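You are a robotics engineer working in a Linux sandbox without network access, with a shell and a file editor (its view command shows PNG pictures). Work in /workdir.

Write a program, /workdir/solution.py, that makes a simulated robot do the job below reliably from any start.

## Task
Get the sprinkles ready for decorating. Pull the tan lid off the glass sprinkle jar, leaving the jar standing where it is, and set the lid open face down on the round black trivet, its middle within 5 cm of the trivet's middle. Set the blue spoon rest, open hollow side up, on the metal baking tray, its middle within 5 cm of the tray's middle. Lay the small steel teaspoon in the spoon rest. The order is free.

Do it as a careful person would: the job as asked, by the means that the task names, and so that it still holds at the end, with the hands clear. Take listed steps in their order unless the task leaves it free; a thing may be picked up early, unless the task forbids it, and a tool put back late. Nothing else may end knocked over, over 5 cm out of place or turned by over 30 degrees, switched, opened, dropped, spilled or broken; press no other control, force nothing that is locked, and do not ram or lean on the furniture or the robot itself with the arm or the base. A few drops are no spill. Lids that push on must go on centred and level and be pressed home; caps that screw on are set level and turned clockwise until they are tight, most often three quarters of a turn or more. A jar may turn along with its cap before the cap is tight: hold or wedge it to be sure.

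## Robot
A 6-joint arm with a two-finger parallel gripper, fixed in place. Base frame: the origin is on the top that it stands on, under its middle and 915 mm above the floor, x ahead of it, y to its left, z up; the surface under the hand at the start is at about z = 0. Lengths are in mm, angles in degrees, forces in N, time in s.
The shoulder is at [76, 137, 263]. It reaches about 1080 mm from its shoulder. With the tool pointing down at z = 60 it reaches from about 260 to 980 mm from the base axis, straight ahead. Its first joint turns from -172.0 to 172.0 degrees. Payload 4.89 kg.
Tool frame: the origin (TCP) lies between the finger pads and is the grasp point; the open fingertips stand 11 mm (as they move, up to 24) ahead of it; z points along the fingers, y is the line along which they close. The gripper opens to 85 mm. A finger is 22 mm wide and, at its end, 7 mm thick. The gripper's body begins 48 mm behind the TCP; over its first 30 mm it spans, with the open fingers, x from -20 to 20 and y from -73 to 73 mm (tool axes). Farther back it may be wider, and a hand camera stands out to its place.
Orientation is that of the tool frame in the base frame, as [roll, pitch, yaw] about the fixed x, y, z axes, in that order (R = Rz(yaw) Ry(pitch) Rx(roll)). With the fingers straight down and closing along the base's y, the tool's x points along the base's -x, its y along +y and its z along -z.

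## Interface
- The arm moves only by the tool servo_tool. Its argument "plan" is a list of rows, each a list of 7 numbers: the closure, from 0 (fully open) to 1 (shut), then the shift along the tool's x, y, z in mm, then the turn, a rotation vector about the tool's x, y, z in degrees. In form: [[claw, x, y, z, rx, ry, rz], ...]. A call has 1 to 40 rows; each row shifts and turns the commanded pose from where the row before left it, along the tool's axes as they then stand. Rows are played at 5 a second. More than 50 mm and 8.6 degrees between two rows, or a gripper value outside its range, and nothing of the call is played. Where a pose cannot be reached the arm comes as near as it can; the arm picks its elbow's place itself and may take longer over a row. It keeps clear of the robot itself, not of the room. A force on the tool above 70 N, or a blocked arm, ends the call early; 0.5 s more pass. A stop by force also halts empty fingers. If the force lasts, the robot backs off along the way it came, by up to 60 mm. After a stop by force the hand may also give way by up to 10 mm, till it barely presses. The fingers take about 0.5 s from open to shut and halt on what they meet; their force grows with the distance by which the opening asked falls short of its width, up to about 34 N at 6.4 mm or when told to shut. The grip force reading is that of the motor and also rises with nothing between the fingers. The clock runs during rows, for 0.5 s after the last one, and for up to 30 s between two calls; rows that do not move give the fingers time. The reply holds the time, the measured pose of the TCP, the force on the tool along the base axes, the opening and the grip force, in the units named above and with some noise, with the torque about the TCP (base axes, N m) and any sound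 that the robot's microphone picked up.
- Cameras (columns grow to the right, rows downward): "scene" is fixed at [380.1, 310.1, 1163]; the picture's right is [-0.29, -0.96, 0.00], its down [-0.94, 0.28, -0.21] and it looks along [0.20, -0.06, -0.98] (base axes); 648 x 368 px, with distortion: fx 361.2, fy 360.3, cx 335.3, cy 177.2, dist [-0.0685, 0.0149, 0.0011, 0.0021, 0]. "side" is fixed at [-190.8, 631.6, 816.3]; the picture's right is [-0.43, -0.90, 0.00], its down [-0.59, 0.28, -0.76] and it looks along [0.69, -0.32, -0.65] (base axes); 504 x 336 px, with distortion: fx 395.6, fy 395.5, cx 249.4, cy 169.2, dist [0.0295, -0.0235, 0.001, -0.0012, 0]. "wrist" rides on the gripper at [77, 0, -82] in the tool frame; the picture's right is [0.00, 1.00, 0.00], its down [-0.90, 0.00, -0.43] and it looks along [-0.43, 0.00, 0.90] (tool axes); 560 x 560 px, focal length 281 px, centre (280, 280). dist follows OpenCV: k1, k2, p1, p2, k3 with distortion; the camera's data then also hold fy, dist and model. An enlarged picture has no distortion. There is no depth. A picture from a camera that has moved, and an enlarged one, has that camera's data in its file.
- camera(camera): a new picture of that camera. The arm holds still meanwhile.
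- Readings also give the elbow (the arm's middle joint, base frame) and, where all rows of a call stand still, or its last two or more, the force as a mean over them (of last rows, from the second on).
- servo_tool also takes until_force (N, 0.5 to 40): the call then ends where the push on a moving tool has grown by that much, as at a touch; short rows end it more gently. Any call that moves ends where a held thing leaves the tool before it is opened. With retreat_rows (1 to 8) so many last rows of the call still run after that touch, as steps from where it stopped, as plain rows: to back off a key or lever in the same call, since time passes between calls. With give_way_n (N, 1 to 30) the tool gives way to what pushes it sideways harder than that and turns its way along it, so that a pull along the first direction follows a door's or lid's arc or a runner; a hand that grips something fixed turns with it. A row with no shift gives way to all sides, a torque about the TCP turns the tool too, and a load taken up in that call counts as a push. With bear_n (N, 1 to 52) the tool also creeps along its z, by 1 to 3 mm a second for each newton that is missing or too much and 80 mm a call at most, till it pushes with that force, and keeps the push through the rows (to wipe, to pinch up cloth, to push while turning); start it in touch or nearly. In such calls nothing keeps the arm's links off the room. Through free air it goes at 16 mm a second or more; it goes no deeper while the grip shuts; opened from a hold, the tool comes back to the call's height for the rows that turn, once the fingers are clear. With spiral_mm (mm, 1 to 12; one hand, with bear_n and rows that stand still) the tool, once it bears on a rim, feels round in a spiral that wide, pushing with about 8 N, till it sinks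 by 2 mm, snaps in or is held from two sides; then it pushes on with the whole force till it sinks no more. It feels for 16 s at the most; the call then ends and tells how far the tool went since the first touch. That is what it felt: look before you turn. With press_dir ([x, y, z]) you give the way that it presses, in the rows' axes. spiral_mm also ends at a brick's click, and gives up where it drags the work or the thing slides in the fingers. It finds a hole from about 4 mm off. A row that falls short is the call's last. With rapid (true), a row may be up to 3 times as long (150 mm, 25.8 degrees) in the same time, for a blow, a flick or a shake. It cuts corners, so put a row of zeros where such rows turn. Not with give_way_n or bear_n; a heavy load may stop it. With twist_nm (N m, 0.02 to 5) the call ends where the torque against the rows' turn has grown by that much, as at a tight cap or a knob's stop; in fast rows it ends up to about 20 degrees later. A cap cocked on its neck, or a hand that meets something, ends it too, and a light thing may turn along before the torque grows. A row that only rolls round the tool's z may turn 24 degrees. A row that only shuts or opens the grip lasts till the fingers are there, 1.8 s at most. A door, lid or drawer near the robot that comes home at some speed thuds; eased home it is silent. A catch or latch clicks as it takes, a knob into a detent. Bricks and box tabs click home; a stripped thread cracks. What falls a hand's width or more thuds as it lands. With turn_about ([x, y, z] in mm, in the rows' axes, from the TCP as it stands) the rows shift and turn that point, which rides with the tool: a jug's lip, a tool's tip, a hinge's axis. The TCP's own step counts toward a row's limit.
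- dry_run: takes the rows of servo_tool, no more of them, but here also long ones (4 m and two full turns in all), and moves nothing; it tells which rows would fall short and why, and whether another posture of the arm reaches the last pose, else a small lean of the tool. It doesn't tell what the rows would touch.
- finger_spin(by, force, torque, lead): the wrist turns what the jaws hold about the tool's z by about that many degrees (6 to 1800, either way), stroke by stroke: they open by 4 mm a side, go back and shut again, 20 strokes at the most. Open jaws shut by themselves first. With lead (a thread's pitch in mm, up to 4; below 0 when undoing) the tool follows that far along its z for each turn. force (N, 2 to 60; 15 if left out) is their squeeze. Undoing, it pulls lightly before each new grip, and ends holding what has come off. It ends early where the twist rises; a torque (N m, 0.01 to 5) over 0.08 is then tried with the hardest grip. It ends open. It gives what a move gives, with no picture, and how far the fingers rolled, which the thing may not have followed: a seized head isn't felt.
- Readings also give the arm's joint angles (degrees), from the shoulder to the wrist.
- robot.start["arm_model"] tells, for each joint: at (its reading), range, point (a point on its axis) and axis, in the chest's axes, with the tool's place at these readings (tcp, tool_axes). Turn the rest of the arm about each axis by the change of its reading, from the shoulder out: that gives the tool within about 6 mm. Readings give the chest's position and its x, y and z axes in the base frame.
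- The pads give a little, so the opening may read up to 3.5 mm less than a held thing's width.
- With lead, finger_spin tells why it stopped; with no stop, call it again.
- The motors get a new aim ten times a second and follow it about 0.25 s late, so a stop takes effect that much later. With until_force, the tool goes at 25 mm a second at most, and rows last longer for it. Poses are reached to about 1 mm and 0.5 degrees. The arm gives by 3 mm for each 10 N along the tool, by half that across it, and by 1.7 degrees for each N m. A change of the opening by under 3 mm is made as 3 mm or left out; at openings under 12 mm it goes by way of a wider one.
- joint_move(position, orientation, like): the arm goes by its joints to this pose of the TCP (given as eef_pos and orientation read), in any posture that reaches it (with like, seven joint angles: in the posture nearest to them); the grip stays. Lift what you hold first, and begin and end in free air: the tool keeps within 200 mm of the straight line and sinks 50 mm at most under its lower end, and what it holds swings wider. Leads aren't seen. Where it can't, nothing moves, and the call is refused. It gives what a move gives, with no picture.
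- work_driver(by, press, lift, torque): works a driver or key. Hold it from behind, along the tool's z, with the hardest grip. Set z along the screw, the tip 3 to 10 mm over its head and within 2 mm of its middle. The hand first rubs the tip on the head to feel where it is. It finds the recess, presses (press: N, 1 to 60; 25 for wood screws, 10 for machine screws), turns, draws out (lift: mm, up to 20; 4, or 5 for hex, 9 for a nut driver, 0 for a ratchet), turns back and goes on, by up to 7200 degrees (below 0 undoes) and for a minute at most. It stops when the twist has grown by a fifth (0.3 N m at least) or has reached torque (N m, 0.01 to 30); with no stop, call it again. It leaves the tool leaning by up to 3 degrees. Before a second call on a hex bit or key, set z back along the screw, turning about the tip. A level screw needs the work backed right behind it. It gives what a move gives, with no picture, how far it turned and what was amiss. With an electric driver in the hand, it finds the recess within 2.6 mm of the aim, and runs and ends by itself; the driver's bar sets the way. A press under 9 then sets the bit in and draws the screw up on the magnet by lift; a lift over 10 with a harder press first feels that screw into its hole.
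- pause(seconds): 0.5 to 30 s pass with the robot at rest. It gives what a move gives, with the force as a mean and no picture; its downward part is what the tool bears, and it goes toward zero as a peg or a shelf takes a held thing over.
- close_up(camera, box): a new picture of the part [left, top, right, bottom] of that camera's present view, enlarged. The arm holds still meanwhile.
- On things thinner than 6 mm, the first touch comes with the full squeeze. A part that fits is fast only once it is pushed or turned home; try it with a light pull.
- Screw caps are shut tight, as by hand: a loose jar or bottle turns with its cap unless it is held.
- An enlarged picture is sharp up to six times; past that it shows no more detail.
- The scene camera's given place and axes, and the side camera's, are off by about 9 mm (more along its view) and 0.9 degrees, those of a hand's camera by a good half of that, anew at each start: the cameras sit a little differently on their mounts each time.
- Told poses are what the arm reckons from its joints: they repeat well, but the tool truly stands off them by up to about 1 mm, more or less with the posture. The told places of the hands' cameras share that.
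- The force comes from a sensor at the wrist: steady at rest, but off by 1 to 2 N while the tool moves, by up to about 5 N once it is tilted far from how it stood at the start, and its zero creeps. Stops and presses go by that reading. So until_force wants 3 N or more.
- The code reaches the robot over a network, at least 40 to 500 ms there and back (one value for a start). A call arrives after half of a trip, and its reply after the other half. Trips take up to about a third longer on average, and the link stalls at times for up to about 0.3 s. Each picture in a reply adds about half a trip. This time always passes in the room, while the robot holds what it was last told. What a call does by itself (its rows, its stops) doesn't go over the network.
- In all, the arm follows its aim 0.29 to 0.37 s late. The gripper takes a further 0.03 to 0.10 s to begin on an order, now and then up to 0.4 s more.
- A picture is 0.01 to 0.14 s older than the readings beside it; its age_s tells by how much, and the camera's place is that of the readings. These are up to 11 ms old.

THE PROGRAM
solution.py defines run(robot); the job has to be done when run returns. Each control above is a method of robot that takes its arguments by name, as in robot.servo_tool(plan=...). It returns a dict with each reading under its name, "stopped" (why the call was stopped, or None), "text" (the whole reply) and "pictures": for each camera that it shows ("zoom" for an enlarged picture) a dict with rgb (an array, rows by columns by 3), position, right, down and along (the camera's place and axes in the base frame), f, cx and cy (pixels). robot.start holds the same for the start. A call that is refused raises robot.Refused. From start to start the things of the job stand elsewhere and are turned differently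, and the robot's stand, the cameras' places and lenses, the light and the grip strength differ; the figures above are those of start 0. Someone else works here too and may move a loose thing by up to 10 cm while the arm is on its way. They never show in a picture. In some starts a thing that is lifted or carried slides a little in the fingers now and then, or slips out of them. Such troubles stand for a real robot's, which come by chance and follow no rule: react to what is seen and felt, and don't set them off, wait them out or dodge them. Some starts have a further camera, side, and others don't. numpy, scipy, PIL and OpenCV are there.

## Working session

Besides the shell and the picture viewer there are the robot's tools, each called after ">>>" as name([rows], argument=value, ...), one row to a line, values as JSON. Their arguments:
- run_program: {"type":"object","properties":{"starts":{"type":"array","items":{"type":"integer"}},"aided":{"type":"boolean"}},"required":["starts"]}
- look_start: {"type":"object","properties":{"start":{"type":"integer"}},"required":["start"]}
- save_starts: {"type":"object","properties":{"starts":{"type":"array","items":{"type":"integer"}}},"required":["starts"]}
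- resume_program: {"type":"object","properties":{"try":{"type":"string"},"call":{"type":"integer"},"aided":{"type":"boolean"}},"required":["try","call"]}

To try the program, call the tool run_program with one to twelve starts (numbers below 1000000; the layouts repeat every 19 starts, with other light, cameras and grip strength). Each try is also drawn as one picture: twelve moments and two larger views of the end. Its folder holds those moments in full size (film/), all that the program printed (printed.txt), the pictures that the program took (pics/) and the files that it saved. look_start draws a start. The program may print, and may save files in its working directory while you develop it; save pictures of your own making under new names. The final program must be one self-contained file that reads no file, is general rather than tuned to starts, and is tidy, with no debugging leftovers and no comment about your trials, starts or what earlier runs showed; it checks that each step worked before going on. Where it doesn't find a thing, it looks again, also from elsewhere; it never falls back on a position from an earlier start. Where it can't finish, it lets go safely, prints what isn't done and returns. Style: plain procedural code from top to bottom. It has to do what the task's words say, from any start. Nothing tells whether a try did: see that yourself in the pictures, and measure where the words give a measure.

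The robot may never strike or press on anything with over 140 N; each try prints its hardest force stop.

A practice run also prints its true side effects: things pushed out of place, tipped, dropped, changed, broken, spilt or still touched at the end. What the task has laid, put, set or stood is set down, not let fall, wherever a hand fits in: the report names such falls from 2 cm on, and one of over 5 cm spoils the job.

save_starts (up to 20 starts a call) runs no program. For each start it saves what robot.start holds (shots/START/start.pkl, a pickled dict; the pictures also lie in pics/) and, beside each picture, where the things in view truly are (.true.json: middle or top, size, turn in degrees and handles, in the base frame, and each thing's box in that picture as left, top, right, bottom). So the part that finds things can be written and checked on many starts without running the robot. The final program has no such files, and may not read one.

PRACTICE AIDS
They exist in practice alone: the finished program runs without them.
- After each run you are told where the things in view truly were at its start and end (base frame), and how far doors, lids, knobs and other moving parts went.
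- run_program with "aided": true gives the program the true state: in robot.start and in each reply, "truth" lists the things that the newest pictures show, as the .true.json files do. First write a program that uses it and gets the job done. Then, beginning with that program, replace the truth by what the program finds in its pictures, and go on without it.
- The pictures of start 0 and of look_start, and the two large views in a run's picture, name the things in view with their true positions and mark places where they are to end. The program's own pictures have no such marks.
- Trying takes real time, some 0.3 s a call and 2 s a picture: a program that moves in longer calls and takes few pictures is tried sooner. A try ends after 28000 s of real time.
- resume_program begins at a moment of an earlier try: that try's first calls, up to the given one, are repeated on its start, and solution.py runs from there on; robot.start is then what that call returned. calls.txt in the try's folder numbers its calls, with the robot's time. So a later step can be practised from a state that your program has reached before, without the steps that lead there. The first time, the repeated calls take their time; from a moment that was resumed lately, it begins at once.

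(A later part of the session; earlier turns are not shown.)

```bash
cd /workdir && ls && ls dev && cat dev/build.sh && sed -n 1,460p dev/main.py
```

```text
dev
pics
runs
shots
solution.py
start0
addfix.py
base.py
build.sh
collect1.py
data.py
find.py
find_old.py
fix.pkl
fix13.pkl
hooks.py
kin.py
logs.py
main.py
mont.py
motion.py
sec.sh
spc.pkl
spf.pkl
t_cal.py
t_find.py
t_sc.py
t_shape.py
t_sp.py
t_sp2.py
t_sp3.py
t_sp4.py
t_tile.py
t_tray.py
t_tv.py
t_z.py
t_z2.py
t_z3.py
vis.py
#!/bin/sh
cd /workdir
if [ "$1" = final ]; then cp dev/main.py solution.py; else cat dev/main.py dev/hooks.py > solution.py; fi
python3 -c "import solution" && rm -rf __pycache__
"""Get the sprinkles ready: lid onto the trivet, spoon rest onto the tray, teaspoon into the rest.

Things are found by matching their outlines in the pictures, roughly with the scene camera and then
closely with the hand's camera. Each step is checked by a new look and repeated if it did not hold.
Lengths are in mm, angles in degrees. A thing's place is that of the middle of its foot.
"""
from types import SimpleNamespace

import cv2
import numpy as np
from scipy.optimize import least_squares, minimize
from scipy.spatial.transform import Rotation

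UP = np.array([0.0, 0.0, 1.0])
WAIST = np.array([60.0, 0.0, 0.0])  # a point on the first joint's axis
CAMERA = np.array([77.0, 0.0, -82.0])  # the hand's camera in the tool frame
FULL_OPENING = 85.0
TRAVEL_HEIGHT = 180.0
HOVER = 125.0
ON_JAR, ON_TRIVET, ON_TRAY = 85.0, 19.0, 4.0  # heights at which things are borne

arm = SimpleNamespace()  # the robot, its newest readings, its grip and its camera's correction
known = {}  # where each thing was last seen or left, by name


class Stuck(Exception):
    """A step cannot go on."""


# ---------------------------------------------------------------- geometry

def heading(angle):
    return np.array([np.cos(np.radians(angle)), np.sin(np.radians(angle)), 0.0])


def bearing(vector):
    return np.degrees(np.arctan2(vector[1], vector[0]))


def wrap(angle):
    return (angle + 180) % 360 - 180


def apart(a, b):
    return np.linalg.norm((a - b)[..., :2], axis=-1)


def turn(axis, angle):
    return cv2.Rodrigues(np.asarray(axis, float) * np.radians(angle))[0]


def turn_between(a, b):
    return Rotation.from_matrix(a.T @ b).as_rotvec(degrees=True)


def facing(yaw, lean):
    """Tool axes with the camera looking toward yaw; a negative lean tips the fingers the other way."""
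    return turn(UP, yaw) @ turn([0, 1, 0], 180 - lean)


def place(pos, yaw=0.0, score=0.0):
    return SimpleNamespace(pos=np.array(pos, float), yaw=yaw, score=score)


# ---------------------------------------------------------------- how the things look

def colours(rgb):
    return cv2.split(rgb.astype(np.float32) + 25)


def lightness(rgb):
    return np.log(sum(colours(rgb)) / 3)


def fine_detail(rgb):
    light = lightness(rgb)
    return light - cv2.GaussianBlur(light, (0, 0), 1.5)


def grain(rgb):
    light = lightness(rgb)
    return cv2.blur(np.abs(cv2.GaussianBlur(light, (0, 0), 0.7) - cv2.GaussianBlur(light, (0, 0), 1.6)), (5, 5))


def darkness(rgb):
    light = lightness(rgb)
    return np.maximum(0, np.float32(np.percentile(light, 80)) - light)


def blueness(rgb):
    r, g, b = colours(rgb)
    return np.clip(1 - np.maximum(r, 0.87 * g) / b, 0.08, 0.45)


def tanness(rgb):
    r, g, b = colours(rgb)
    return np.clip((np.minimum(r, g) - b) / r, 0.04, 0.3)


def is_pink(rgb):
    r, g, b = colours(rgb)
    return (r > 1.2 * g) & (b > 0.85 * g)


def is_grey(rgb):
    r, g, b = colours(cv2.blur(rgb, (3, 3)))
    return (np.abs(r / g - np.median(r / g)) < 0.15) & (np.abs(b / g - np.median(b / g)) < 0.22)


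def is_glinting(rgb):
    busy = grain(rgb)
    return (busy > 1.5 * np.median(busy)) & is_grey(rgb)


def circle(radius, z):
    return np.array([radius * heading(angle) + z * UP for angle in range(0, 360, 5)])


def mirrored(side):
    side = np.array(side, float)
    return np.vstack([side * [1, -1, 1], side[::-1]])


def strokes(points, along):
    along = along / np.linalg.norm(along, axis=1, keepdims=True)
    return SimpleNamespace(points=points, along=along, inward=np.cross(UP, along))


def model(name, corners, guards=(), **traits):
    """A thing's outline, and how to match it.

    channel: the image in which its edge shows.   surface: which pixels look like its inside.
    order: 1 if it is higher than its surroundings in that image, 2 if it may be either.
    faint: the weakest slope that counts as an edge (0: judged from the picture).
    guards: lines beside it along which no edge should run.   wall: how far its side shows below its top.
    spread: the outline's tolerance.   cell, turn_step: the steps of the rough search.
    feet: heights at which it may stand.   whole: the share of its outline that has to be in view.
    enough: the score from which a match is believed.   distance: from how far to look at it.
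    small: whether it takes an enlarged picture to be sure of it.
    """
    loop = np.vstack([corners, corners[:1]])
    steps = np.linspace(0, len(corners), 240, endpoint=False)
    points = np.stack([np.interp(steps, range(len(loop)), c) for c in loop.T], 1)
    usual = dict(order=1, wall=0, spread=1.0, turn_step=360, feet=(0,), whole=0.65, enough=0.5, distance=300, small=False)
    return SimpleNamespace(
        name=name,
        rim=strokes(points, np.roll(points, -1, 0) - np.roll(points, 1, 0)),
        guards=[strokes(np.linspace(a, b, 24), np.tile(np.subtract(b, a), (24, 1))) for a, b in guards],
        inside=np.vstack([points * [0.9, k, 1] for k in (0.15, 0.45, 0.75)]),
        reach=np.linalg.norm(points[:, :2], axis=1).max(),
        **usual | traits)


def grip(opening, widths, tips, ahead, offsets, release):
    """How a thing is taken: the opening before and after, its width in the fingers, the fingertips' height
    over its foot, how far they then stand ahead of the TCP, and places along it to take it by."""
    return SimpleNamespace(opening=opening, widths=widths, tips=tips, ahead=ahead, offsets=offsets, release=release)


TRAY_EDGE = mirrored([(-184, 20, 11), (-184, 62, 11), (-184, 108, 11), (-170, 124, 11), (-115, 124, 11),
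                      (-58, 124, 11), (0, 124, 11), (58, 124, 11), (115, 124, 11), (170, 124, 11),
                      (184, 108, 11), (184, 62, 11), (184, 20, 11)])
REST_EDGE = mirrored([(-109, 4, 11), (-102, 16, 11), (-90, 22.7, 11), (-72, 23.5, 11), (-53, 23.5, 12),
                      (-34, 23.5, 14), (-15, 23.6, 15), (-3, 29, 16), (8, 36.5, 17), (20, 42, 18), (35, 45.8, 20),
                      (50, 47, 21), (65, 46, 22), (80, 42, 22), (95, 32, 22), (104, 21, 22), (109, 8, 22)])
SPOON_EDGE = mirrored([(-69.5, 1, 7), (-66, 4, 7), (-45, 3.8, 7), (-24, 3.1, 8), (-3, 2.5, 9), (18, 1.8, 9),
                       (23, 3, 9), (27, 8, 9), (34, 12.3, 9), (42, 14.2, 9), (50, 14, 9), (58, 12, 9),
                       (65, 8.3, 9), (69.5, 3, 9)])
SPOON_GUARDS = [((-112, 0, 8), (-78, 0, 8)), ((78, 0, 8), (112, 0, 8)),
                ((-65, 12, 8), (12, 10, 8)), ((-65, -12, 8), (12, -10, 8))]
SPOON_GRIP = grip(opening=30, widths=(2, 14), tips=1.5, ahead=24, offsets=(-12, -24, -36), release=17)

LID = model("lid", circle(35, 25), channel=tanness, surface=lambda rgb: tanness(rgb) > 0.13,
            faint=0.015, cell=2.5, spread=0.6, wall=14, feet=(ON_JAR, ON_TRIVET, 2), distance=260,
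            grip=grip(opening=85, widths=(64, 74), tips=11, ahead=16.5, offsets=(0,), release=85))
TRIVET = model("trivet", circle(89, 18), channel=darkness, surface=lambda rgb: (darkness(rgb) > 0.3) & is_grey(rgb),
               faint=0.04, cell=4, spread=1.5, wall=6, enough=0.45)
TRAY = model("tray", TRAY_EDGE, channel=lightness, surface=lambda rgb: (grain(rgb) < 0.012) & is_grey(rgb),
             order=2, faint=0.025, cell=4, spread=5, turn_step=3, enough=0.55, distance=420)
REST = model("spoon rest", REST_EDGE, channel=blueness, surface=lambda rgb: blueness(rgb) > 0.3,
             faint=0.018, cell=4, turn_step=6, feet=(2,), enough=0.55,
             grip=grip(opening=68, widths=(42, 56), tips=4, ahead=20.5, offsets=(-25, -40), release=66))
SPOON = model("teaspoon", SPOON_EDGE, SPOON_GUARDS, channel=fine_detail, surface=is_glinting,
              order=2, faint=0, cell=1.4, spread=0.45, turn_step=3, feet=(1,), whole=0.95, enough=0.47, small=True,
              grip=SPOON_GRIP)
LAID_SPOON = model("teaspoon", SPOON_EDGE, channel=lambda rgb: -blueness(rgb), surface=lambda rgb: blueness(rgb) < 0.3,
                   faint=0.015, cell=1.4, spread=1.2, turn_step=3, feet=(10,), whole=0.95, enough=0.35, small=True,
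                   grip=SPOON_GRIP)
BOWL = model("wafer bowl", circle(73, 67), channel=lightness, surface=lambda rgb: 2.0 * is_pink(rgb),
             order=2, faint=0.02, cell=3, spread=1.5, whole=0.5, enough=0.35)


# ---------------------------------------------------------------- pictures

def mounted(told, fix):
    """A camera's place and axes, corrected by a shift and a turn in its own frame."""
    position, axes = told
    return position + axes @ fix[:3], axes @ turn(fix[3:], 1)


def as_view(picture, on_hand):
    told = np.array(picture["position"], float), np.array([picture["right"], picture["down"], picture["along"]]).T
    position, axes = mounted(told, arm.camera_fix) if on_hand else told
    view = SimpleNamespace(
        rgb=picture["rgb"], told=told, position=position, axes=axes,
        focal=np.array([picture["f"], picture.get("fy", picture["f"])]),
        centre=np.array([picture["cx"], picture["cy"]]) - 0.5,
        dist=picture.get("dist", np.zeros(5)), clear=np.zeros(picture["rgb"].shape[:2], np.uint8))
    view.clear[3:-3, 3:-3] = 1
    if on_hand:
        hide_hand(view)
    return view


def hide_hand(view):
    """Mask the fingers and what they hold."""
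    rows, columns = np.indices(view.clear.shape)
    x, y = (columns - view.centre[0]) / view.focal[0], (rows - view.centre[1]) / view.focal[1]
    view.clear[(y > 0.7) | (y > 0.15) & (np.abs(x) > arm.now["gripper_width"] / 300)] = 0
    if arm.held is not None:
        pos, rot = tool_pose()
        rim = np.rint(project(view, arm.held @ rot.T + pos)[0]).astype(np.int32)
        cv2.fillPoly(view.clear, [rim], 0)
        cv2.polylines(view.clear, [rim], True, 0, int(0.1 * view.focal[0]))


def project(view, points):
    """The pixels of points in the base frame, and which of them are in view."""
    local = (points - view.position) @ view.axes
    x, y = np.clip(np.moveaxis(local[..., :2], -1, 0) / np.maximum(local[..., 2], 1e-3), -1.6, 1.6)
    k1, k2, p1, p2, k3 = view.dist
    r2 = x * x + y * y
    gain = 1 + r2 * (k1 + r2 * (k2 + r2 * k3))
    bent = [x * gain + 2 * p1 * x * y + p2 * (r2 + 2 * x * x), y * gain + p1 * (r2 + 2 * y * y) + 2 * p2 * x * y]
    pixels = np.stack(bent, -1) * view.focal + view.centre
    index = np.clip(pixels, 0, np.array(view.clear.shape[::-1]) - 1).astype(int)
    return pixels, (view.clear[index[..., 1], index[..., 0]] > 0) & (r2 < 2.5)


def plan_view(view, image, middle, half, cell):
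    """The image as seen from straight above on the level of middle; which cells are in view; their places."""
    ticks = np.arange(-half, half + cell / 2, cell)
    grid = np.stack([*np.meshgrid(ticks, ticks), np.zeros((len(ticks),) * 2)], -1) + middle
    pixels, seen = project(view, grid)
    flat = cv2.remap(image, pixels.astype(np.float32), None, cv2.INTER_LINEAR, borderMode=cv2.BORDER_REPLICATE)
    return flat, seen, grid


def scene_view():
    return as_view(arm.robot.camera(camera="scene")["pictures"]["scene"], False)


def hand_view():
    return as_view(arm.robot.camera(camera="wrist")["pictures"]["wrist"], True)


def enlarged(view, pos, half):
    """A new picture of the part of the hand camera's view that lies around pos."""
    size = view.rgb.shape[0]
    half = np.clip(half * view.focal[0] / ((pos - view.position) @ view.axes[:, 2]), size / 12, size / 2)
    middle = np.clip(project(view, pos)[0], half, size - half)
    box = [int(edge) for edge in (*middle - half, *middle + half)]
    return as_view(arm.robot.close_up(camera="wrist", box=box)["pictures"]["zoom"], True)


def fit_camera_mount(views, middle):
    """The correction that makes the counter's grain agree between the views, or None if it does not."""
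    marks = []
    for view in views:
        flat, seen, grid = plan_view(view, cv2.cvtColor(view.rgb, cv2.COLOR_RGB2GRAY), middle, 420, 1.2)
        mask = cv2.erode(seen.astype(np.uint8), np.ones((13, 13)))
        keys, codes = cv2.SIFT_create(2500, contrastThreshold=0.02).detectAndCompute(flat, mask)
        if len(keys) < 50:
            return None
        spots = np.array([[*key.pt, 0] for key in keys]) * 1.2 + grid[0, 0]
        marks.append(SimpleNamespace(spots=spots, codes=codes, told=view.told, rays=(spots - view.position) @ view.axes))
    pairs = []
    for i, a in enumerate(marks):
        for b in marks[:i]:
            near = (apart(a.spots[:, None], b.spots) < 45).astype(np.uint8)
            matches = cv2.BFMatcher().knnMatch(a.codes, b.codes, 2, mask=near)
            good = [m[0] for m in matches if len(m) == 2 and m[0].distance < 0.65 * m[1].distance]
            pairs.append([(a.told, a.rays[[m.queryIdx for m in good]]), (b.told, b.rays[[m.trainIdx for m in good]])])

    def on_counter(told, rays, fix):
        position, axes = mounted(told, fix)
        rays = rays @ axes.T
        return position[:2] - rays[:, :2] * position[2] / rays[:, 2:]

    def gaps(fix):
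        misses = [(on_counter(*a, fix) - on_counter(*b, fix)).ravel() for a, b in pairs]
        return np.concatenate(misses + [fix * [0.2, 0.2, 0.2, 2, 2, 2]])

    fix = np.zeros(6)
    for scale in (6, 2, 0.7):
        fix = least_squares(gaps, fix, loss="cauchy", f_scale=scale, x_scale=[5, 5, 5, 0.5, 0.5, 0.5]).x
    return fix if np.sum(np.abs(gaps(fix)) < 1) > 200 else None


# ---------------------------------------------------------------- matching outlines

def edge_field(image, shape, mm_per_pixel):
    """For each pixel, the direction of the edge there as a complex number, of size 1 where it is distinct."""
    smooth = cv2.GaussianBlur(image, (0, 0), 0.7)
    slope = (cv2.Scharr(smooth, -1, 1, 0) + 1j * cv2.Scharr(smooth, -1, 0, 1)) / 32
    size = np.abs(slope) + 1e-6
    field = (slope / size) ** shape.order * size ** 2
    field = np.dstack([field.real, field.imag, size ** 2]).astype(np.float32)
    field = cv2.GaussianBlur(field, (0, 0), shape.spread / mm_per_pixel + 0.3)
    faint = shape.faint or max(1.5 * np.median(size), 0.002)
    return field[..., :2] / (field[..., 2:] + np.float32(faint) ** 2)


def sample(image, pixels):
    return cv2.remap(image, pixels[None].astype(np.float32), None, cv2.INTER_LINEAR)[0]


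def agreement(view, field, shape, line, pos, yaw):
    """How well the picture's edges follow each point of a line of the shape, and which points are in view."""
    rot = turn(UP, yaw)
    points = line.points @ rot.T + pos
    points[:, 2] -= shape.wall * (np.sum((line.inward @ rot.T) * (points - view.position), 1) > 0)
    (pixels, ahead), (seen, _) = project(view, np.array([points, points + line.along @ rot.T]))
    way = (ahead - pixels) @ [1, 1j]
    normal = (-1j * way / (np.abs(way) + 1e-9)) ** shape.order
    return (sample(field, pixels) @ [1, -1j] * normal).real * seen, seen


def likeness(view, field, surface, shape, pos, yaw, whole):
    """A score from 0 to 1: edges all round the outline, none along its guards, and the right surface within."""
    marks, seen = agreement(view, field, shape, shape.rim, pos, yaw)
    parts = np.sort([m[s].mean() for m, s in zip(np.split(marks, 12), np.split(seen, 12)) if s.sum() > 9] or [0])
    edges = (parts[:(len(parts) + 1) // 2].mean() + parts.mean()) / 2 * np.clip(2 * seen.mean() / whole - 1, 0, 1)
    clutter = sum(max(0, agreement(view, field, shape, guard, pos, yaw)[0].mean() - 0.2) for guard in shape.guards)
    pixels, seen = project(view, shape.inside @ turn(UP, yaw).T + pos)
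    filled = (sample(surface, pixels) * seen).sum() / (seen.sum() + 1)
    return float(edges * max(0, 1 - clutter) * min(1, filled / 0.6))


def refine(view, field, shape, pos, yaw):
    spin = 50 / shape.reach * (shape.turn_step < 360)

    def moved(change):
        return pos + [change[0], change[1], 0], yaw + spin * change[2]

    def cost(change):
        return -agreement(view, field, shape, shape.rim, *moved(change))[0].mean()

    simplex = np.vstack([np.zeros(3), np.eye(3) * shape.cell])
    options = dict(initial_simplex=simplex, xatol=0.1, fatol=1e-3, maxfev=120)
    return moved(minimize(cost, np.zeros(3), method="Nelder-Mead", options=options).x)


def stencil(shape, yaw, size):
    rot, pattern = turn(UP, yaw), np.zeros((2 * size + 1, 2 * size + 1, 2), np.float32)
    for line, weight in [(shape.rim, 1)] + [(guard, -1.3) for guard in shape.guards]:
        x, y = np.rint((line.points @ rot.T)[:, :2] / shape.cell).astype(int).T + size
        normal = (line.inward @ rot.T @ [1, 1j, 0]) ** shape.order
        np.add.at(pattern, (y, x), weight * np.stack([normal.real, normal.imag], 1))
    return pattern


def rough_places(view, field, shape, middle, half):
    """The likeliest places and turns of the shape within half of middle."""
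    top = shape.rim.points[:, 2].mean() * UP
    blur = max(0.3, 0.4 * shape.cell * view.focal[0] / np.linalg.norm(middle - view.position))
    flat, seen, grid = plan_view(view, cv2.GaussianBlur(field, (0, 0), blur), middle + top, half + shape.reach, shape.cell)
    left, upper, width, height = cv2.boundingRect(seen.astype(np.uint8))
    if min(width, height) < 2:
        return
    flat, seen, grid = (array[upper:upper + height, left:left + width] for array in (flat, seen, grid))
    along_y, along_x = np.gradient(project(view, grid)[0] @ [1, 1j])
    normal = (flat @ [1, 1j]) ** (1 / shape.order)
    normal = (normal * along_x.conj()).real + 1j * (normal * along_y.conj()).real
    edges = (normal / (np.abs(normal) + 1e-9)) ** shape.order * np.linalg.norm(flat, axis=2) * seen
    size = int(max(np.linalg.norm(line.points, axis=1).max() for line in [shape.rim, *shape.guards]) / shape.cell) + 2
    edges = cv2.copyMakeBorder(np.dstack([edges.real, edges.imag]).astype(np.float32), *[size] * 4, cv2.BORDER_CONSTANT)
    best, best_yaw = np.zeros(seen.shape, np.float32), np.zeros(seen.shape)
    for yaw in range(0, 360, shape.turn_step):
        match = cv2.matchTemplate(edges, stencil(shape, yaw, size), cv2.TM_CCORR)
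        best_yaw[match > best] = yaw
        best = np.maximum(best, match)
    best[apart(grid, middle) > half] = 0
    for _ in range(12):
        peak = np.unravel_index(np.argmax(best), best.shape)
        if best[peak] < 25:
            return
        yield grid[peak] - top, best_yaw[peak]
        best[apart(grid, grid[peak]) < 0.2 * shape.reach] = 0


def search(view, shape, middle, half, least, whole=None):
    """The distinct matches of the shape within half of middle that score at least so much, best first."""
    surface = shape.surface(view.rgb).astype(np.float32)
    field = edge_field(shape.channel(view.rgb), shape, np.linalg.norm(middle - view.position) / view.focal[0])
    matches = []
    for foot in shape.feet:
        for rough in rough_places(view, field, shape, np.array([*middle[:2], foot]), half):
            pos, yaw = refine(view, field, shape, *rough)
            matches.append(place(pos, yaw, likeness(view, field, surface, shape, pos, yaw, whole or shape.whole)))
    distinct = []
    for match in sorted(matches, key=lambda m: -m.score):
        if match.score >= least and all(apart(match.pos, other.pos) > 30 for other in distinct):
            distinct.append(match)
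    return distinct


# ---------------------------------------------------------------- the arm

def tool_pose():
    rot = Rotation.from_euler("xyz", arm.now["orientation"], degrees=True).as_matrix()
    return np.array(arm.now["eef_pos"], float), rot


def forward(joints):
    """The tool's place and axes at these joint angles, and each joint's axis and a point on it."""
    start = arm.robot.start
    links = start["arm_model"]
    rot, shift = np.array(start["chest axes"]).T, np.array(start["chest position"])
    axes, points = [], []
    for axis, point, angle in zip(links["axis"], np.array(links["point"]), joints - np.array(links["at"])):
        axes.append(rot @ axis)
        points.append(rot @ point + shift)
        step = turn(axis, angle)
        shift, rot = shift + rot @ (point - step @ point), rot @ step
    return rot @ links["tcp"] + shift, rot @ np.array(links["tool_axes"]).T, np.array(axes), np.array(points)


def inverse(pos, rot):
    """Joint angles, elbow up, that come as near to the pose as they can, and whether they reach it."""
    waist = bearing(pos - WAIST) - 15
    joints = np.array([waist, 15, 0, 100, 115, 90, wrap(waist - bearing(-rot[:, 0]))])
    for _ in range(20):
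        at, tool_axes, axes, points = forward(joints)
        miss = np.r_[pos - at, 300 * np.radians(tool_axes @ turn_between(tool_axes, rot))]
        if np.linalg.norm(miss) < 1:
            break
        jacobian = np.hstack([np.cross(axes, at - points), 300 * axes]).T
        step = np.degrees(np.linalg.solve(jacobian.T @ jacobian + 25 * np.eye(7), jacobian.T @ miss))
        joints += step * min(1, 25 / np.abs(step).max())
    joints[6] = wrap(joints[6])
    return joints, np.linalg.norm(miss) < 1


def strain(pos, rot):
    """A cost that grows as the arm nears its limits at this pose, and a little with the wrist's turn to it."""
    joints, reached = inverse(pos, rot)
    low, high = np.array(arm.robot.start["arm_model"]["range"]).T
    room = np.append(np.minimum(joints - low, high - joints)[high > low], (joints[3] - 15) / 2)
    if not reached or room.min() < 3:
        return np.inf
    return np.sum(np.maximum(0, 15 - room) ** 2) / 30 + abs(joints[6] - arm.now["joint angles"][6]) / 200


def rows_through(poses, start, step, turn_step):
    pos, rot = start
    rows = []
    for to_pos, to_rot in poses:
        spin = turn_between(rot, to_rot)
        count = int(np.ceil(max(1, np.linalg.norm(to_pos - pos) / step, np.linalg.norm(spin) / turn_step)))
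```

```bash
cd /workdir && sed -n 460,960p dev/main.py; cat dev/hooks.py
```

```text
        count = int(np.ceil(max(1, np.linalg.norm(to_pos - pos) / step, np.linalg.norm(spin) / turn_step)))
        for i in range(count):
            shift = (to_pos - pos) @ rot @ turn(spin, i / count)
            rows.append(np.r_[arm.claw, shift / count, spin / count].tolist())
        pos, rot = to_pos, to_rot
    return rows


def follow(poses, step=45.0, turn_step=8.0, start=None, **options):
    """Move through the poses in straight lines. False if the move was stopped on the way."""
    rows = rows_through(poses, start or tool_pose(), step, turn_step)
    for first in range(0, len(rows), 40):
        arm.now = arm.robot.servo_tool(plan=rows[first:first + 40], **options)
        if arm.now["stopped"]:
            return False
    return True


def route(start, goal, height, bulge, coarse=False):
    """Poses that rise to height, swing round the base and sink to the goal, turning the way the wrist can."""
    (from_pos, from_rot), (to_pos, to_rot) = start, goal
    change = inverse(*goal)[0] - inverse(*start)[0]
    spin = change[0] - change[6]
    spin += wrap(bearing(to_rot[:, 1]) - bearing(from_rot[:, 1]) - spin)
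    tilt = turn_between(turn(UP, spin) @ from_rot, to_rot)
    if apart(from_pos, to_pos) < 25 and abs(spin) < 20:
        return [goal]
    first, last = (np.array([apart(pos, WAIST), bearing(pos - WAIST), pos[2]]) for pos in (from_pos, to_pos))
    length = np.hypot(last[0] - first[0], np.radians(last[1] - first[1]) * max(first[0], last[0])) + 2 * bulge
    count = 10 if coarse else int(max(length / 42, np.hypot(spin, np.linalg.norm(tilt)) / 7.5)) + 1
    poses = []
    for share in np.linspace(0, 1, count + 1):
        radius, angle, z = first + share * (last - first)
        radius += np.clip(550 - radius, -bulge, bulge) * np.sin(np.pi * share)
        rot = turn(UP, spin * share) @ from_rot @ turn(tilt, share)
        poses.append((WAIST + radius * heading(angle) + max(z, height) * UP, rot))
    return poses + [goal]


def can_follow(poses):
    return not arm.robot.dry_run(plan=rows_through(poses, tool_pose(), 4000, 180)).get("would fall short")


def travel(goal, height=TRAVEL_HEIGHT, then=()):
    """Go to a pose, if there is a way to it and on through the poses in then."""
    for bulge in (0, 200):
        if can_follow(route(tool_pose(), goal, height, bulge, coarse=True) + list(then)):
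            if not follow(route(tool_pose(), goal, height, bulge), step=49):
                raise Stuck(f"a move was stopped: {arm.now['stopped']}")
            return True
    return False


def set_opening(width):
    arm.claw = 1 - width / FULL_OPENING
    arm.now = arm.robot.servo_tool(plan=[[arm.claw, 0, 0, 0, 0, 0, 0]])


def load():
    """The upward force on the tool at rest."""
    arm.now = arm.robot.pause(seconds=0.5)
    return arm.now["mean force"][2]


def rise(height, step=20.0):
    pos, rot = tool_pose()
    return follow([(pos + height * UP, rot)], step=step)


def feel_toward(pos, rot, force=4):
    """Move to a pose, slowly at the end, and stop at a touch. Gives the distance that is left."""
    for _ in range(2):
        way = pos - tool_pose()[0]
        length = np.linalg.norm(way)
        if length < 20 or follow([(pos - way * 18 / length, rot)], step=10, until_force=force):
            follow([(pos, rot)], step=2, until_force=force)
        if not arm.now["stopped"] or np.linalg.norm(pos - tool_pose()[0]) < 20:
            break
    return np.linalg.norm(pos - tool_pose()[0])


# ---------------------------------------------------------------- looking

def look_from(target, distance, yaws=range(0, 360, 30), leans=(0, -12, -24, 12, 25)):
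    """Bring the hand's camera to an easy pose from which it sees the target above the fingers."""
    choices = []
    for lean in leans:
        for yaw in yaws:
            rot = facing(yaw, lean)
            pos = target - rot @ (CAMERA + distance * np.array([-0.21, 0, 0.98]))
            if pos[2] > TRAVEL_HEIGHT - 20:
                choices.append((strain(pos, rot) + abs(lean + 6) / 15, pos, rot))
    choices.sort(key=lambda choice: choice[0])
    return any(travel((pos, rot)) for cost, pos, rot in choices[:10] if np.isfinite(cost))


def inspect(shape, pos, half, whole=None):
    """Look for a thing near pos from where the hand is, and note it if it is there."""
    view = hand_view()
    for match in search(view, shape, pos, half, 0.25 if shape.small else shape.enough, whole)[:4]:
        sure = search(enlarged(view, match.pos, 100), shape, match.pos, 25, shape.enough) if shape.small else [match]
        if sure:
            known[shape.name] = sure[0]
            if shape is LID and match.pos[2] == ON_JAR:
                known["jar"] = match
            if shape is SPOON:
                for bowl in search(view, BOWL, match.pos, 250, BOWL.enough)[:1]:
                    known[BOWL.name] = bowl
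            return sure[0]
    return None


def guesses(shape):
    """Places to look at, the likeliest first, each with the directions to look from."""
    everywhere = range(0, 360, 30)
    last = known.get(shape.name)
    if last:
        yield last.pos, everywhere
        yaw = bearing(-tool_pose()[1][:, 0])
        yield last.pos, yaw + np.arange(90, 271, 30)
    anchor = (last or known.get("jar") or place([600, 0, 0])).pos
    spots = [radius * heading(angle) for radius, step in ((330, 36), (580, 21), (830, 15)) for angle in range(-108, 109, step)]
    tried = []
    for count, spot in enumerate([anchor * [1, 1, 0]] + sorted(spots, key=lambda spot: apart(spot, anchor))):
        if not shape.small and count % 2 == 0:
            for match in search(scene_view(), shape, 4 * WAIST, 850, 0.3)[:3]:
                if all(apart(match.pos, pos) > 60 for pos in tried):
                    tried.append(match.pos)
                    yield match.pos, everywhere
        yield spot, everywhere


def locate(shape):
    for pos, yaws in guesses(shape):
        if look_from(pos, shape.distance, yaws):
            thing = inspect(shape, pos, 260)
            if thing:
                return thing
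    raise Stuck(f"the {shape.name} was not found")


def survey():
    """Note roughly where things are, and learn how the hand's camera sits on its mount."""
    view = as_view(arm.robot.start["pictures"]["scene"], False)
    for shape in (LID, TRIVET, TRAY, REST, BOWL):
        for match in search(view, shape, 4 * WAIST, 850, 0.4)[:1]:
            known[shape.name] = match
    middle = np.mean([thing.pos for thing in known.values()] or [WAIST], axis=0)
    for angle in bearing(middle) + np.array([0, 30, -30]):
        spot = 540 * heading(angle)
        views = [hand_view() for distance, aside, lean in ((400, -65, 0), (400, 65, 0), (300, 0, -20))
                 if look_from(spot, distance, [angle + aside], [lean])]
        fix = fit_camera_mount(views, spot) if len(views) == 3 else None
        if fix is not None:
            arm.camera_fix = fix
            return


# ---------------------------------------------------------------- taking and setting down

def hand_pose(shape, hold, thing):
    """The tool's pose when it holds the thing by (place along it, turn to it, lean)."""
    offset, flip, lean = hold
    rot = facing(thing.yaw + flip, lean)
    pads = shape.grip.tips + 11 * abs(rot[2, 0]) + 6 * abs(rot[2, 2])
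    return thing.pos + offset * heading(thing.yaw) + pads * UP - (shape.grip.ahead - 6) * rot[:, 2], rot


def tall_things():
    return [(known[name].pos, radius, top) for name, radius, top in (("jar", 35, 96), (BOWL.name, 75, 68)) if name in known]


def crowding(shape, pos, rot):
    """A cost that grows as the hand at this pose nears the jar or the bowl."""
    gap = shape.grip.opening
    sections = [(20, 11, gap / 2 + 7), (-14, 14, gap / 2 + 14), (-28, 20, gap / 2 + 28), (-48, 20, gap / 4 + 52),
                (-64, 20, gap / 8 + 63), (-80, 38, gap / 8 + 60), (-110, 45, 45)]
    body = [(x * i, y * j, z) for z, x, y in sections for i in (-1, 0, 1) for j in np.linspace(-1, 1, 7)]
    camera = [CAMERA + (x, y, z) for x in (-25, 0, 25) for y in (-25, 0, 25) for z in (-20, 10)]
    points = np.array(body + camera) @ rot.T + pos
    room = [np.hypot(np.maximum(0, apart(points, middle) - radius), np.maximum(0, points[:, 2] - top)).min()
            for middle, radius, top in tall_things() if shape is not LID or top < ON_JAR]
    return max(0, 22 - min(room, default=22)) ** 2 / 25


def ranked(shape, hold, places):
    """The places at which the thing can be held so, the easiest first; a place's score counts against it."""
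    poses = [hand_pose(shape, hold, thing) for thing in places]
    costs = [strain(*pose) + crowding(shape, *pose) + thing.score for pose, thing in zip(poses, places)]
    return [(costs[i], places[i]) for i in np.argsort(costs) if np.isfinite(costs[i])]


def approach(shape, thing, goals, failed):
    """Choose a hold that suits both the thing and one of its goals, and hover over it. Gives the hold and the turn."""
    is_round = shape.turn_step == 360
    starts = [place(thing.pos, yaw) for yaw in (range(0, 360, 15) if is_round else [thing.yaw])]
    choices = []
    for rank, offset in enumerate(shape.grip.offsets):
        for flip in (180,) if is_round else (180, 0):
            for lean in (0, -10, -20, -30):
                hold = offset, flip, lean
                dislike = rank + (flip == 0) - lean / 8 + 3 * failed.count(hold)
                for goal_cost, _ in ranked(shape, hold, goals)[:1]:
                    choices += [(dislike + goal_cost + cost, hold, start) for cost, start in ranked(shape, hold, starts)[:3]]
    for _, hold, start in sorted(choices, key=lambda choice: choice[0])[:12]:
        pos, rot = hand_pose(shape, hold, start)
        if travel((pos - HOVER * rot[:, 2], rot), then=[(pos, rot), (pos + 40 * UP, rot)]):
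            return hold, start.yaw
    raise Stuck(f"the {shape.name} is out of reach")


def take(shape, thing, goals, failed):
    """Close the fingers on a thing, following it if it is moved meanwhile. Gives the hold, or None."""
    set_opening(shape.grip.opening)
    doubted = None
    for _ in range(4):
        hold, yaw = approach(shape, thing, goals, failed)
        hover, before = tool_pose(), thing
        thing = inspect(shape, thing.pos, 130)
        if not thing:
            break
        if shape.turn_step < 360:
            yaw, turned = thing.yaw, abs(wrap(thing.yaw - before.yaw))
        if apart(thing.pos, before.pos) > 15 or shape.turn_step < 360 and turned > 8:
            continue
        pos, rot = hand_pose(shape, hold, place(thing.pos, yaw))
        follow([(pos - (HOVER - 20) * rot[:, 2], rot)])
        if feel_toward(pos, rot) > 6:
            follow([hover], step=20)
            break
        if arm.now["stopped"]:
            rise(1.5)
        unmoved = doubted and apart(thing.pos, doubted.pos) < 5
        if unmoved or search(hand_view(), shape, thing.pos, 7, 0.3, whole=0.4):
            arm.unladen = load()
            set_opening(0)
            if is_holding(shape):
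                arm.held = (shape.rim.points @ turn(UP, yaw).T + thing.pos - pos) @ rot
                return hold
            set_opening(shape.grip.opening)
            follow([hover], step=20)
            break
        doubted = thing
        follow([hover], step=20)
    failed.append(hold)
    return None


def is_holding(shape):
    return shape.grip.widths[0] < arm.now["gripper_width"] < shape.grip.widths[1]


def release(width):
    """Open the fingers and draw them back."""
    arm.held = None
    set_opening(width)
    pos, rot = tool_pose()
    follow([(pos + 30 * UP, rot)], step=10)
    follow([(pos + 30 * UP - 80 * rot[:, 2], rot)])


def pull_off(lid):
    """Ease the held lid out of the jar: bear on the jar so that it stays, rock the lid loose, then draw it up."""
    pos, rot = aim = tool_pose()
    for angle, press in ((4.5, 3), (6, 3.5), (7.5, 4.5), (9, 6), (10.5, 8)):
        for side in (1, -1):
            pivot = lid.pos + 10 * UP + 35 * side * rot[:, 1]
            tilt = turn(np.cross(UP, side * rot[:, 1]), angle)
            rocked = pivot + tilt @ (pos - pivot) - press * UP, tilt @ rot
            if not follow([(pos - press * UP, rot), rocked], step=4, turn_step=1.5, start=aim):
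                raise Stuck(f"rocking the lid was stopped: {arm.now['stopped']}")
            aim = rocked
            if "pop" in str(arm.now.get("heard")) or angle >= 9 and side < 0:
                raised = pos + 8 * UP, rot
                follow([raised], step=4, turn_step=2, start=aim)
                aim = raised
                if not is_holding(LID):
                    return
                if arm.unladen - load() < 1.5:
                    return
    follow([(pos, rot)], step=2, start=aim)
    release(FULL_OPENING)
    raise Stuck("the lid does not come off")


def carrying_height(shape, hold, thing, goal):
    """The tool's height at which the held thing clears what stands near its way."""
    way = np.linspace(thing.pos, goal.pos, 30)
    tops = [top for middle, radius, top in tall_things() if apart(way, middle).min() < radius + shape.reach + 50]
    return hand_pose(shape, hold, place((max(tops + [25]) + 22) * UP))[0][2]


def set_down(shape, hold, thing, support, goals_on):
    """Carry the held thing over its support, look again whether that is still in place, and set it down."""
    for _ in range(3):
        target = known[support.name]
        for _, goal in ranked(shape, hold, goals_on(target))[:8]:
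            pos, rot = hand_pose(shape, hold, goal)
            height = carrying_height(shape, hold, thing, goal)
            follow([(tool_pose()[0] * [1, 1, 0] + max(height, tool_pose()[0][2]) * UP, tool_pose()[1])], step=12)
            if not is_holding(shape):
                raise Stuck(f"the {shape.name} slipped from the fingers")
            if travel((pos * [1, 1, 0] + max(height, pos[2] + 50) * UP, rot), height, then=[(pos, rot)]):
                break
        else:
            raise Stuck(f"the {support.name} is out of reach")
        thing = goal
        now = inspect(support, target.pos, 130, whole=0.45)
        if not now or apart(now.pos, target.pos) < 12:
            break
    if shape.small:
        if now:
            pos, rot = hand_pose(shape, hold, goals_on(now)[0])
            follow([(pos + 35 * UP, rot)], step=15)
        feel_toward(pos, rot, force=3)
        if arm.now["stopped"]:
            rise(2)
    else:
        feel_toward(pos - 8 * UP, rot)
        if not arm.now["stopped"]:
            feel_toward(pos - 30 * UP, rot)
    known[shape.name] = goal
    release(shape.grip.release)


def let_go(shape):
    """After trouble: set down what is still held, where it is, and clear the hand."""
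    if arm.held is None:
        return
    pos, rot = tool_pose()
    known[shape.name] = place(pos * [1, 1, 0])
    if is_holding(shape):
        feel_toward(pos * [1, 1, 0] + 20 * UP, rot)
    release(shape.grip.opening)


def move(shape, thing, support, goals_on, failed):
    hold = take(shape, thing, goals_on(known[support.name]), failed)
    if hold:
        thing = known[shape.name]
        if shape is LID and thing.pos[2] == ON_JAR:
            pull_off(thing)
        set_down(shape, hold, thing, support, goals_on)


# ---------------------------------------------------------------- the three steps
# Each looks at how things stand and tells whether all is as it should be; if not, it has one go at it.

def lid_goals(trivet):
    outward = heading(bearing(trivet.pos - WAIST))
    return [place(trivet.pos + shift * outward + ON_TRIVET * UP, yaw, shift / 8)
            for shift in (0, 15) for yaw in range(0, 360, 15)]


def rest_goals(tray):
    return [place(tray.pos + ON_TRAY * UP, tray.yaw + angle) for angle in (0, 180)]


def spoon_goals(rest):
    return [place((rest.pos + 14 * heading(rest.yaw)) * [1, 1, 0] + 19 * UP, rest.yaw)]


def lid_step(failed):
    trivet, lid = locate(TRIVET), locate(LID)
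    if lid.pos[2] < ON_JAR and apart(lid.pos, trivet.pos) < 35:
        return True
    move(LID, lid, TRIVET, lid_goals, failed)
    return False


def rest_step(failed):
    tray, rest = locate(TRAY), locate(REST)
    if apart(rest.pos, tray.pos) < 30:
        return True
    move(REST, rest, TRAY, rest_goals, failed)
    return False


def lies_in(spoon, rest):
    """Whether the teaspoon's bowl and the middle of its handle are well within the rest's rim."""
    rim = (REST.rim.points @ turn(UP, rest.yaw).T + rest.pos)[:, :2].astype(np.float32)
    points = [(spoon.pos + along * heading(spoon.yaw))[:2] for along in (47, 0, -35)]
    return all(cv2.pointPolygonTest(rim, tuple(point), True) > 5 for point in points)


def spoon_step(failed):
    rest = locate(REST)
    laid = inspect(LAID_SPOON, rest.pos, 110)
    if laid and lies_in(laid, rest):
        return True
    if laid:
        move(LAID_SPOON, laid, REST, spoon_goals, failed)
    else:
        move(SPOON, locate(SPOON), REST, spoon_goals, failed)
    return False


def see_through(shape, step):
    """Repeat a step until a look shows that it holds. Gives whether it does, and whether anything was done."""
    failed = []
    for attempt in range(6):
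        try:
            if step(failed):
                return True, attempt > 0
        except (Stuck, arm.robot.Refused) as trouble:
            print(trouble)
            let_go(shape)
    return False, False


def run(robot):
    vars(arm).update(robot=robot, now=robot.start, claw=0.0, held=None, unladen=0.0, camera_fix=np.zeros(6))
    known.clear()
    survey()
    steps = [(LID, lid_step, "the lid is not on the trivet"),
             (REST, rest_step, "the spoon rest is not on the tray"),
             (SPOON, spoon_step, "the teaspoon is not in the spoon rest")]
    for _ in range(3):
        results = [see_through(shape, step) for shape, step, _ in steps]
        if not any(changed for _, changed in results):
            break
    undone = [lack for (_, _, lack), (done, _) in zip(steps, results) if not done]
    print("Not done: " + "; ".join(undone) if undone else "Done.")


# ======== dev hooks
import pickle, time
LOG, TXT, TT = [], [], {}
def note(*a): TXT.append(f"{arm.now['time_s']:6.1f} " + " ".join(str(x) for x in a))
def r1(v): return np.round(np.array(v, float), 1).tolist()
def fmt(x):
    if isinstance(x, SimpleNamespace) and hasattr(x, "name"): return x.name
    if isinstance(x, SimpleNamespace) and hasattr(x, "pos"): return f"{r1(x.pos)} y{x.yaw:.0f} s{x.score:.2f}"
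    if isinstance(x, SimpleNamespace): return "view"
    if isinstance(x, np.ndarray): return str(r1(x)) if x.ndim == 1 else "R"
    if isinstance(x, (list, tuple)): return "(" + ", ".join(fmt(y) for y in x[:4]) + ")"
    if callable(x): return "f"
    return str(round(x, 2)) if isinstance(x, float) else str(x)
def trace(name):
    f = globals()[name]
    def g(*a, **k):
        t = time.process_time()
        try: r = f(*a, **k)
        except Exception as e:
            note(name, fmt(a), "RAISED", repr(e)); raise
        note(name, fmt(a), "->", fmt(r), f"[{time.process_time() - t:.1f}s]"); return r
    globals()[name] = g
for n in "search approach take pull_off set_down feel_toward load let_go locate fit_camera_mount travel lid_step rest_step spoon_step".split(): trace(n)
class Spy:
    def __init__(s, r): s.r = r; s.start = r.start; s.Refused = r.Refused
    def __getattr__(s, n):
        def g(**k):
            r = getattr(s.r, n)(**k)
            for t in r.get("truth") or []:
                if "centre" in t: TT[t["name"]] = t
            if n in ("camera", "close_up"):
                for c, p in r["pictures"].items():
                    p = dict(p); p["rgb"] = cv2.imencode(".png", p["rgb"])[1]
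                    LOG.append(dict(tag=str(len(LOG)), cam=k["camera"], pic=p, truth=r.get("truth"), now={a: b for a, b in arm.now.items() if a not in ("pictures", "truth", "arm_model")}, held=arm.held, fix=arm.camera_fix))
                    note("PIC", len(LOG) - 1, c)
            elif n == "dry_run":
                if r.get("would fall short"): note("DRY", r["text"][:150])
            else:
                TXT.append(f"{r['time_s']:6.1f}   {n} n{len(k.get('plan', []))} {r['eef_pos']} {r['orientation']} F{r.get('mean force', r['force'])} M{r['wrist_torque']} w{r['gripper_width']} g{r['grasp_force']} {r['stopped'] or ''} {r.get('heard', '')}")
                if r.get("truth") and arm.held is not None:
                    TXT.append("            T " + " ".join(f"{m}:{TT[m]['centre']} y{TT[m]['yaw']} t{TT[m].get('tilt')}" for m in ("lid", "sprinkle jar", "spoon rest", "teaspoon") if m in TT))
            return r
        return g
real_run = run
def run(robot):
    try: real_run(Spy(robot))
    finally:
        pickle.dump(LOG, open("log.pkl", "wb")); open("trace.txt", "w").write("\n".join(TXT) + "\n")
```

```bash
cd /workdir && cat dev/sec.sh; awk '$1>=128 && $1<=180 || /^ +T /' runs/014_start1/trace.txt | grep -n "" | sed -n 1,5p; grep -n "spoon_step\|take (teaspoon" runs/014_start1/trace.txt
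```

```text
#!/bin/sh
# sec.sh dir from to
awk -v a="$2" -v b="$3" '$0~a{f=1} f{print} f&&$0~b{exit}' /workdir/runs/$1/trace.txt | grep -v "PIC\| travel" | sed 's/spoon rest:.*//; s/servo_tool //' | cut -c1-${4:-170}
1:            T lid:[720.0, 59.0, 98.0] y-87.0 t3 sprinkle jar:[720.0, 57.0, 48.0] y-87.0 t3 spoon rest:[330.0, -287.0, 14.0] y101.0 t0 teaspoon:[759.0, 128.0, 7.0] y-45.0 t0
2:            T lid:[720.0, 57.0, 99.0] y-87.0 t4 sprinkle jar:[720.0, 59.0, 48.0] y-87.0 t2 spoon rest:[330.0, -287.0, 14.0] y101.0 t0 teaspoon:[759.0, 128.0, 7.0] y-45.0 t0
3:            T lid:[720.0, 57.0, 106.0] y-87.0 t0 sprinkle jar:[720.0, 60.0, 47.0] y-87.0 t1 spoon rest:[330.0, -287.0, 14.0] y101.0 t0 teaspoon:[759.0, 128.0, 7.0] y-45.0 t0
4:            T lid:[720.0, 57.0, 106.0] y-87.0 t0 sprinkle jar:[720.0, 60.0, 47.0] y-87.0 t1 spoon rest:[330.0, -287.0, 14.0] y101.0 t0 teaspoon:[759.0, 128.0, 7.0] y-45.0 t0
5:            T lid:[720.0, 57.0, 131.0] y-87.0 t0 sprinkle jar:[720.0, 61.0, 47.0] y-87.0 t0 spoon rest:[330.0, -287.0, 14.0] y101.0 t0 teaspoon:[759.0, 128.0, 7.0] y-45.0 t0
169: 158.0 take (teaspoon, [758.1, 126.5, 1.0] y315 s0.63, ([425.8, 5.6, 19.0] y134 s0.00), ((-36, 180, -10))) -> None [2.7s]
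170: 158.0 spoon_step (((-36, 180, -10))) -> False [6.8s]
204: 187.3 take (teaspoon, [758.7, 125.9, 1.0] y315 s0.64, ([425.9, 5.4, 19.0] y134 s0.00), ((-36, 180, -10))) -> (-24, 180, -20) [2.9s]
223: 207.7 spoon_step (((-36, 180, -10))) -> False [7.5s]
233: 210.0 spoon_step (((-36, 180, -10))) -> True [1.9s]
268: 227.9 spoon_step (()) -> True [1.9s]
```

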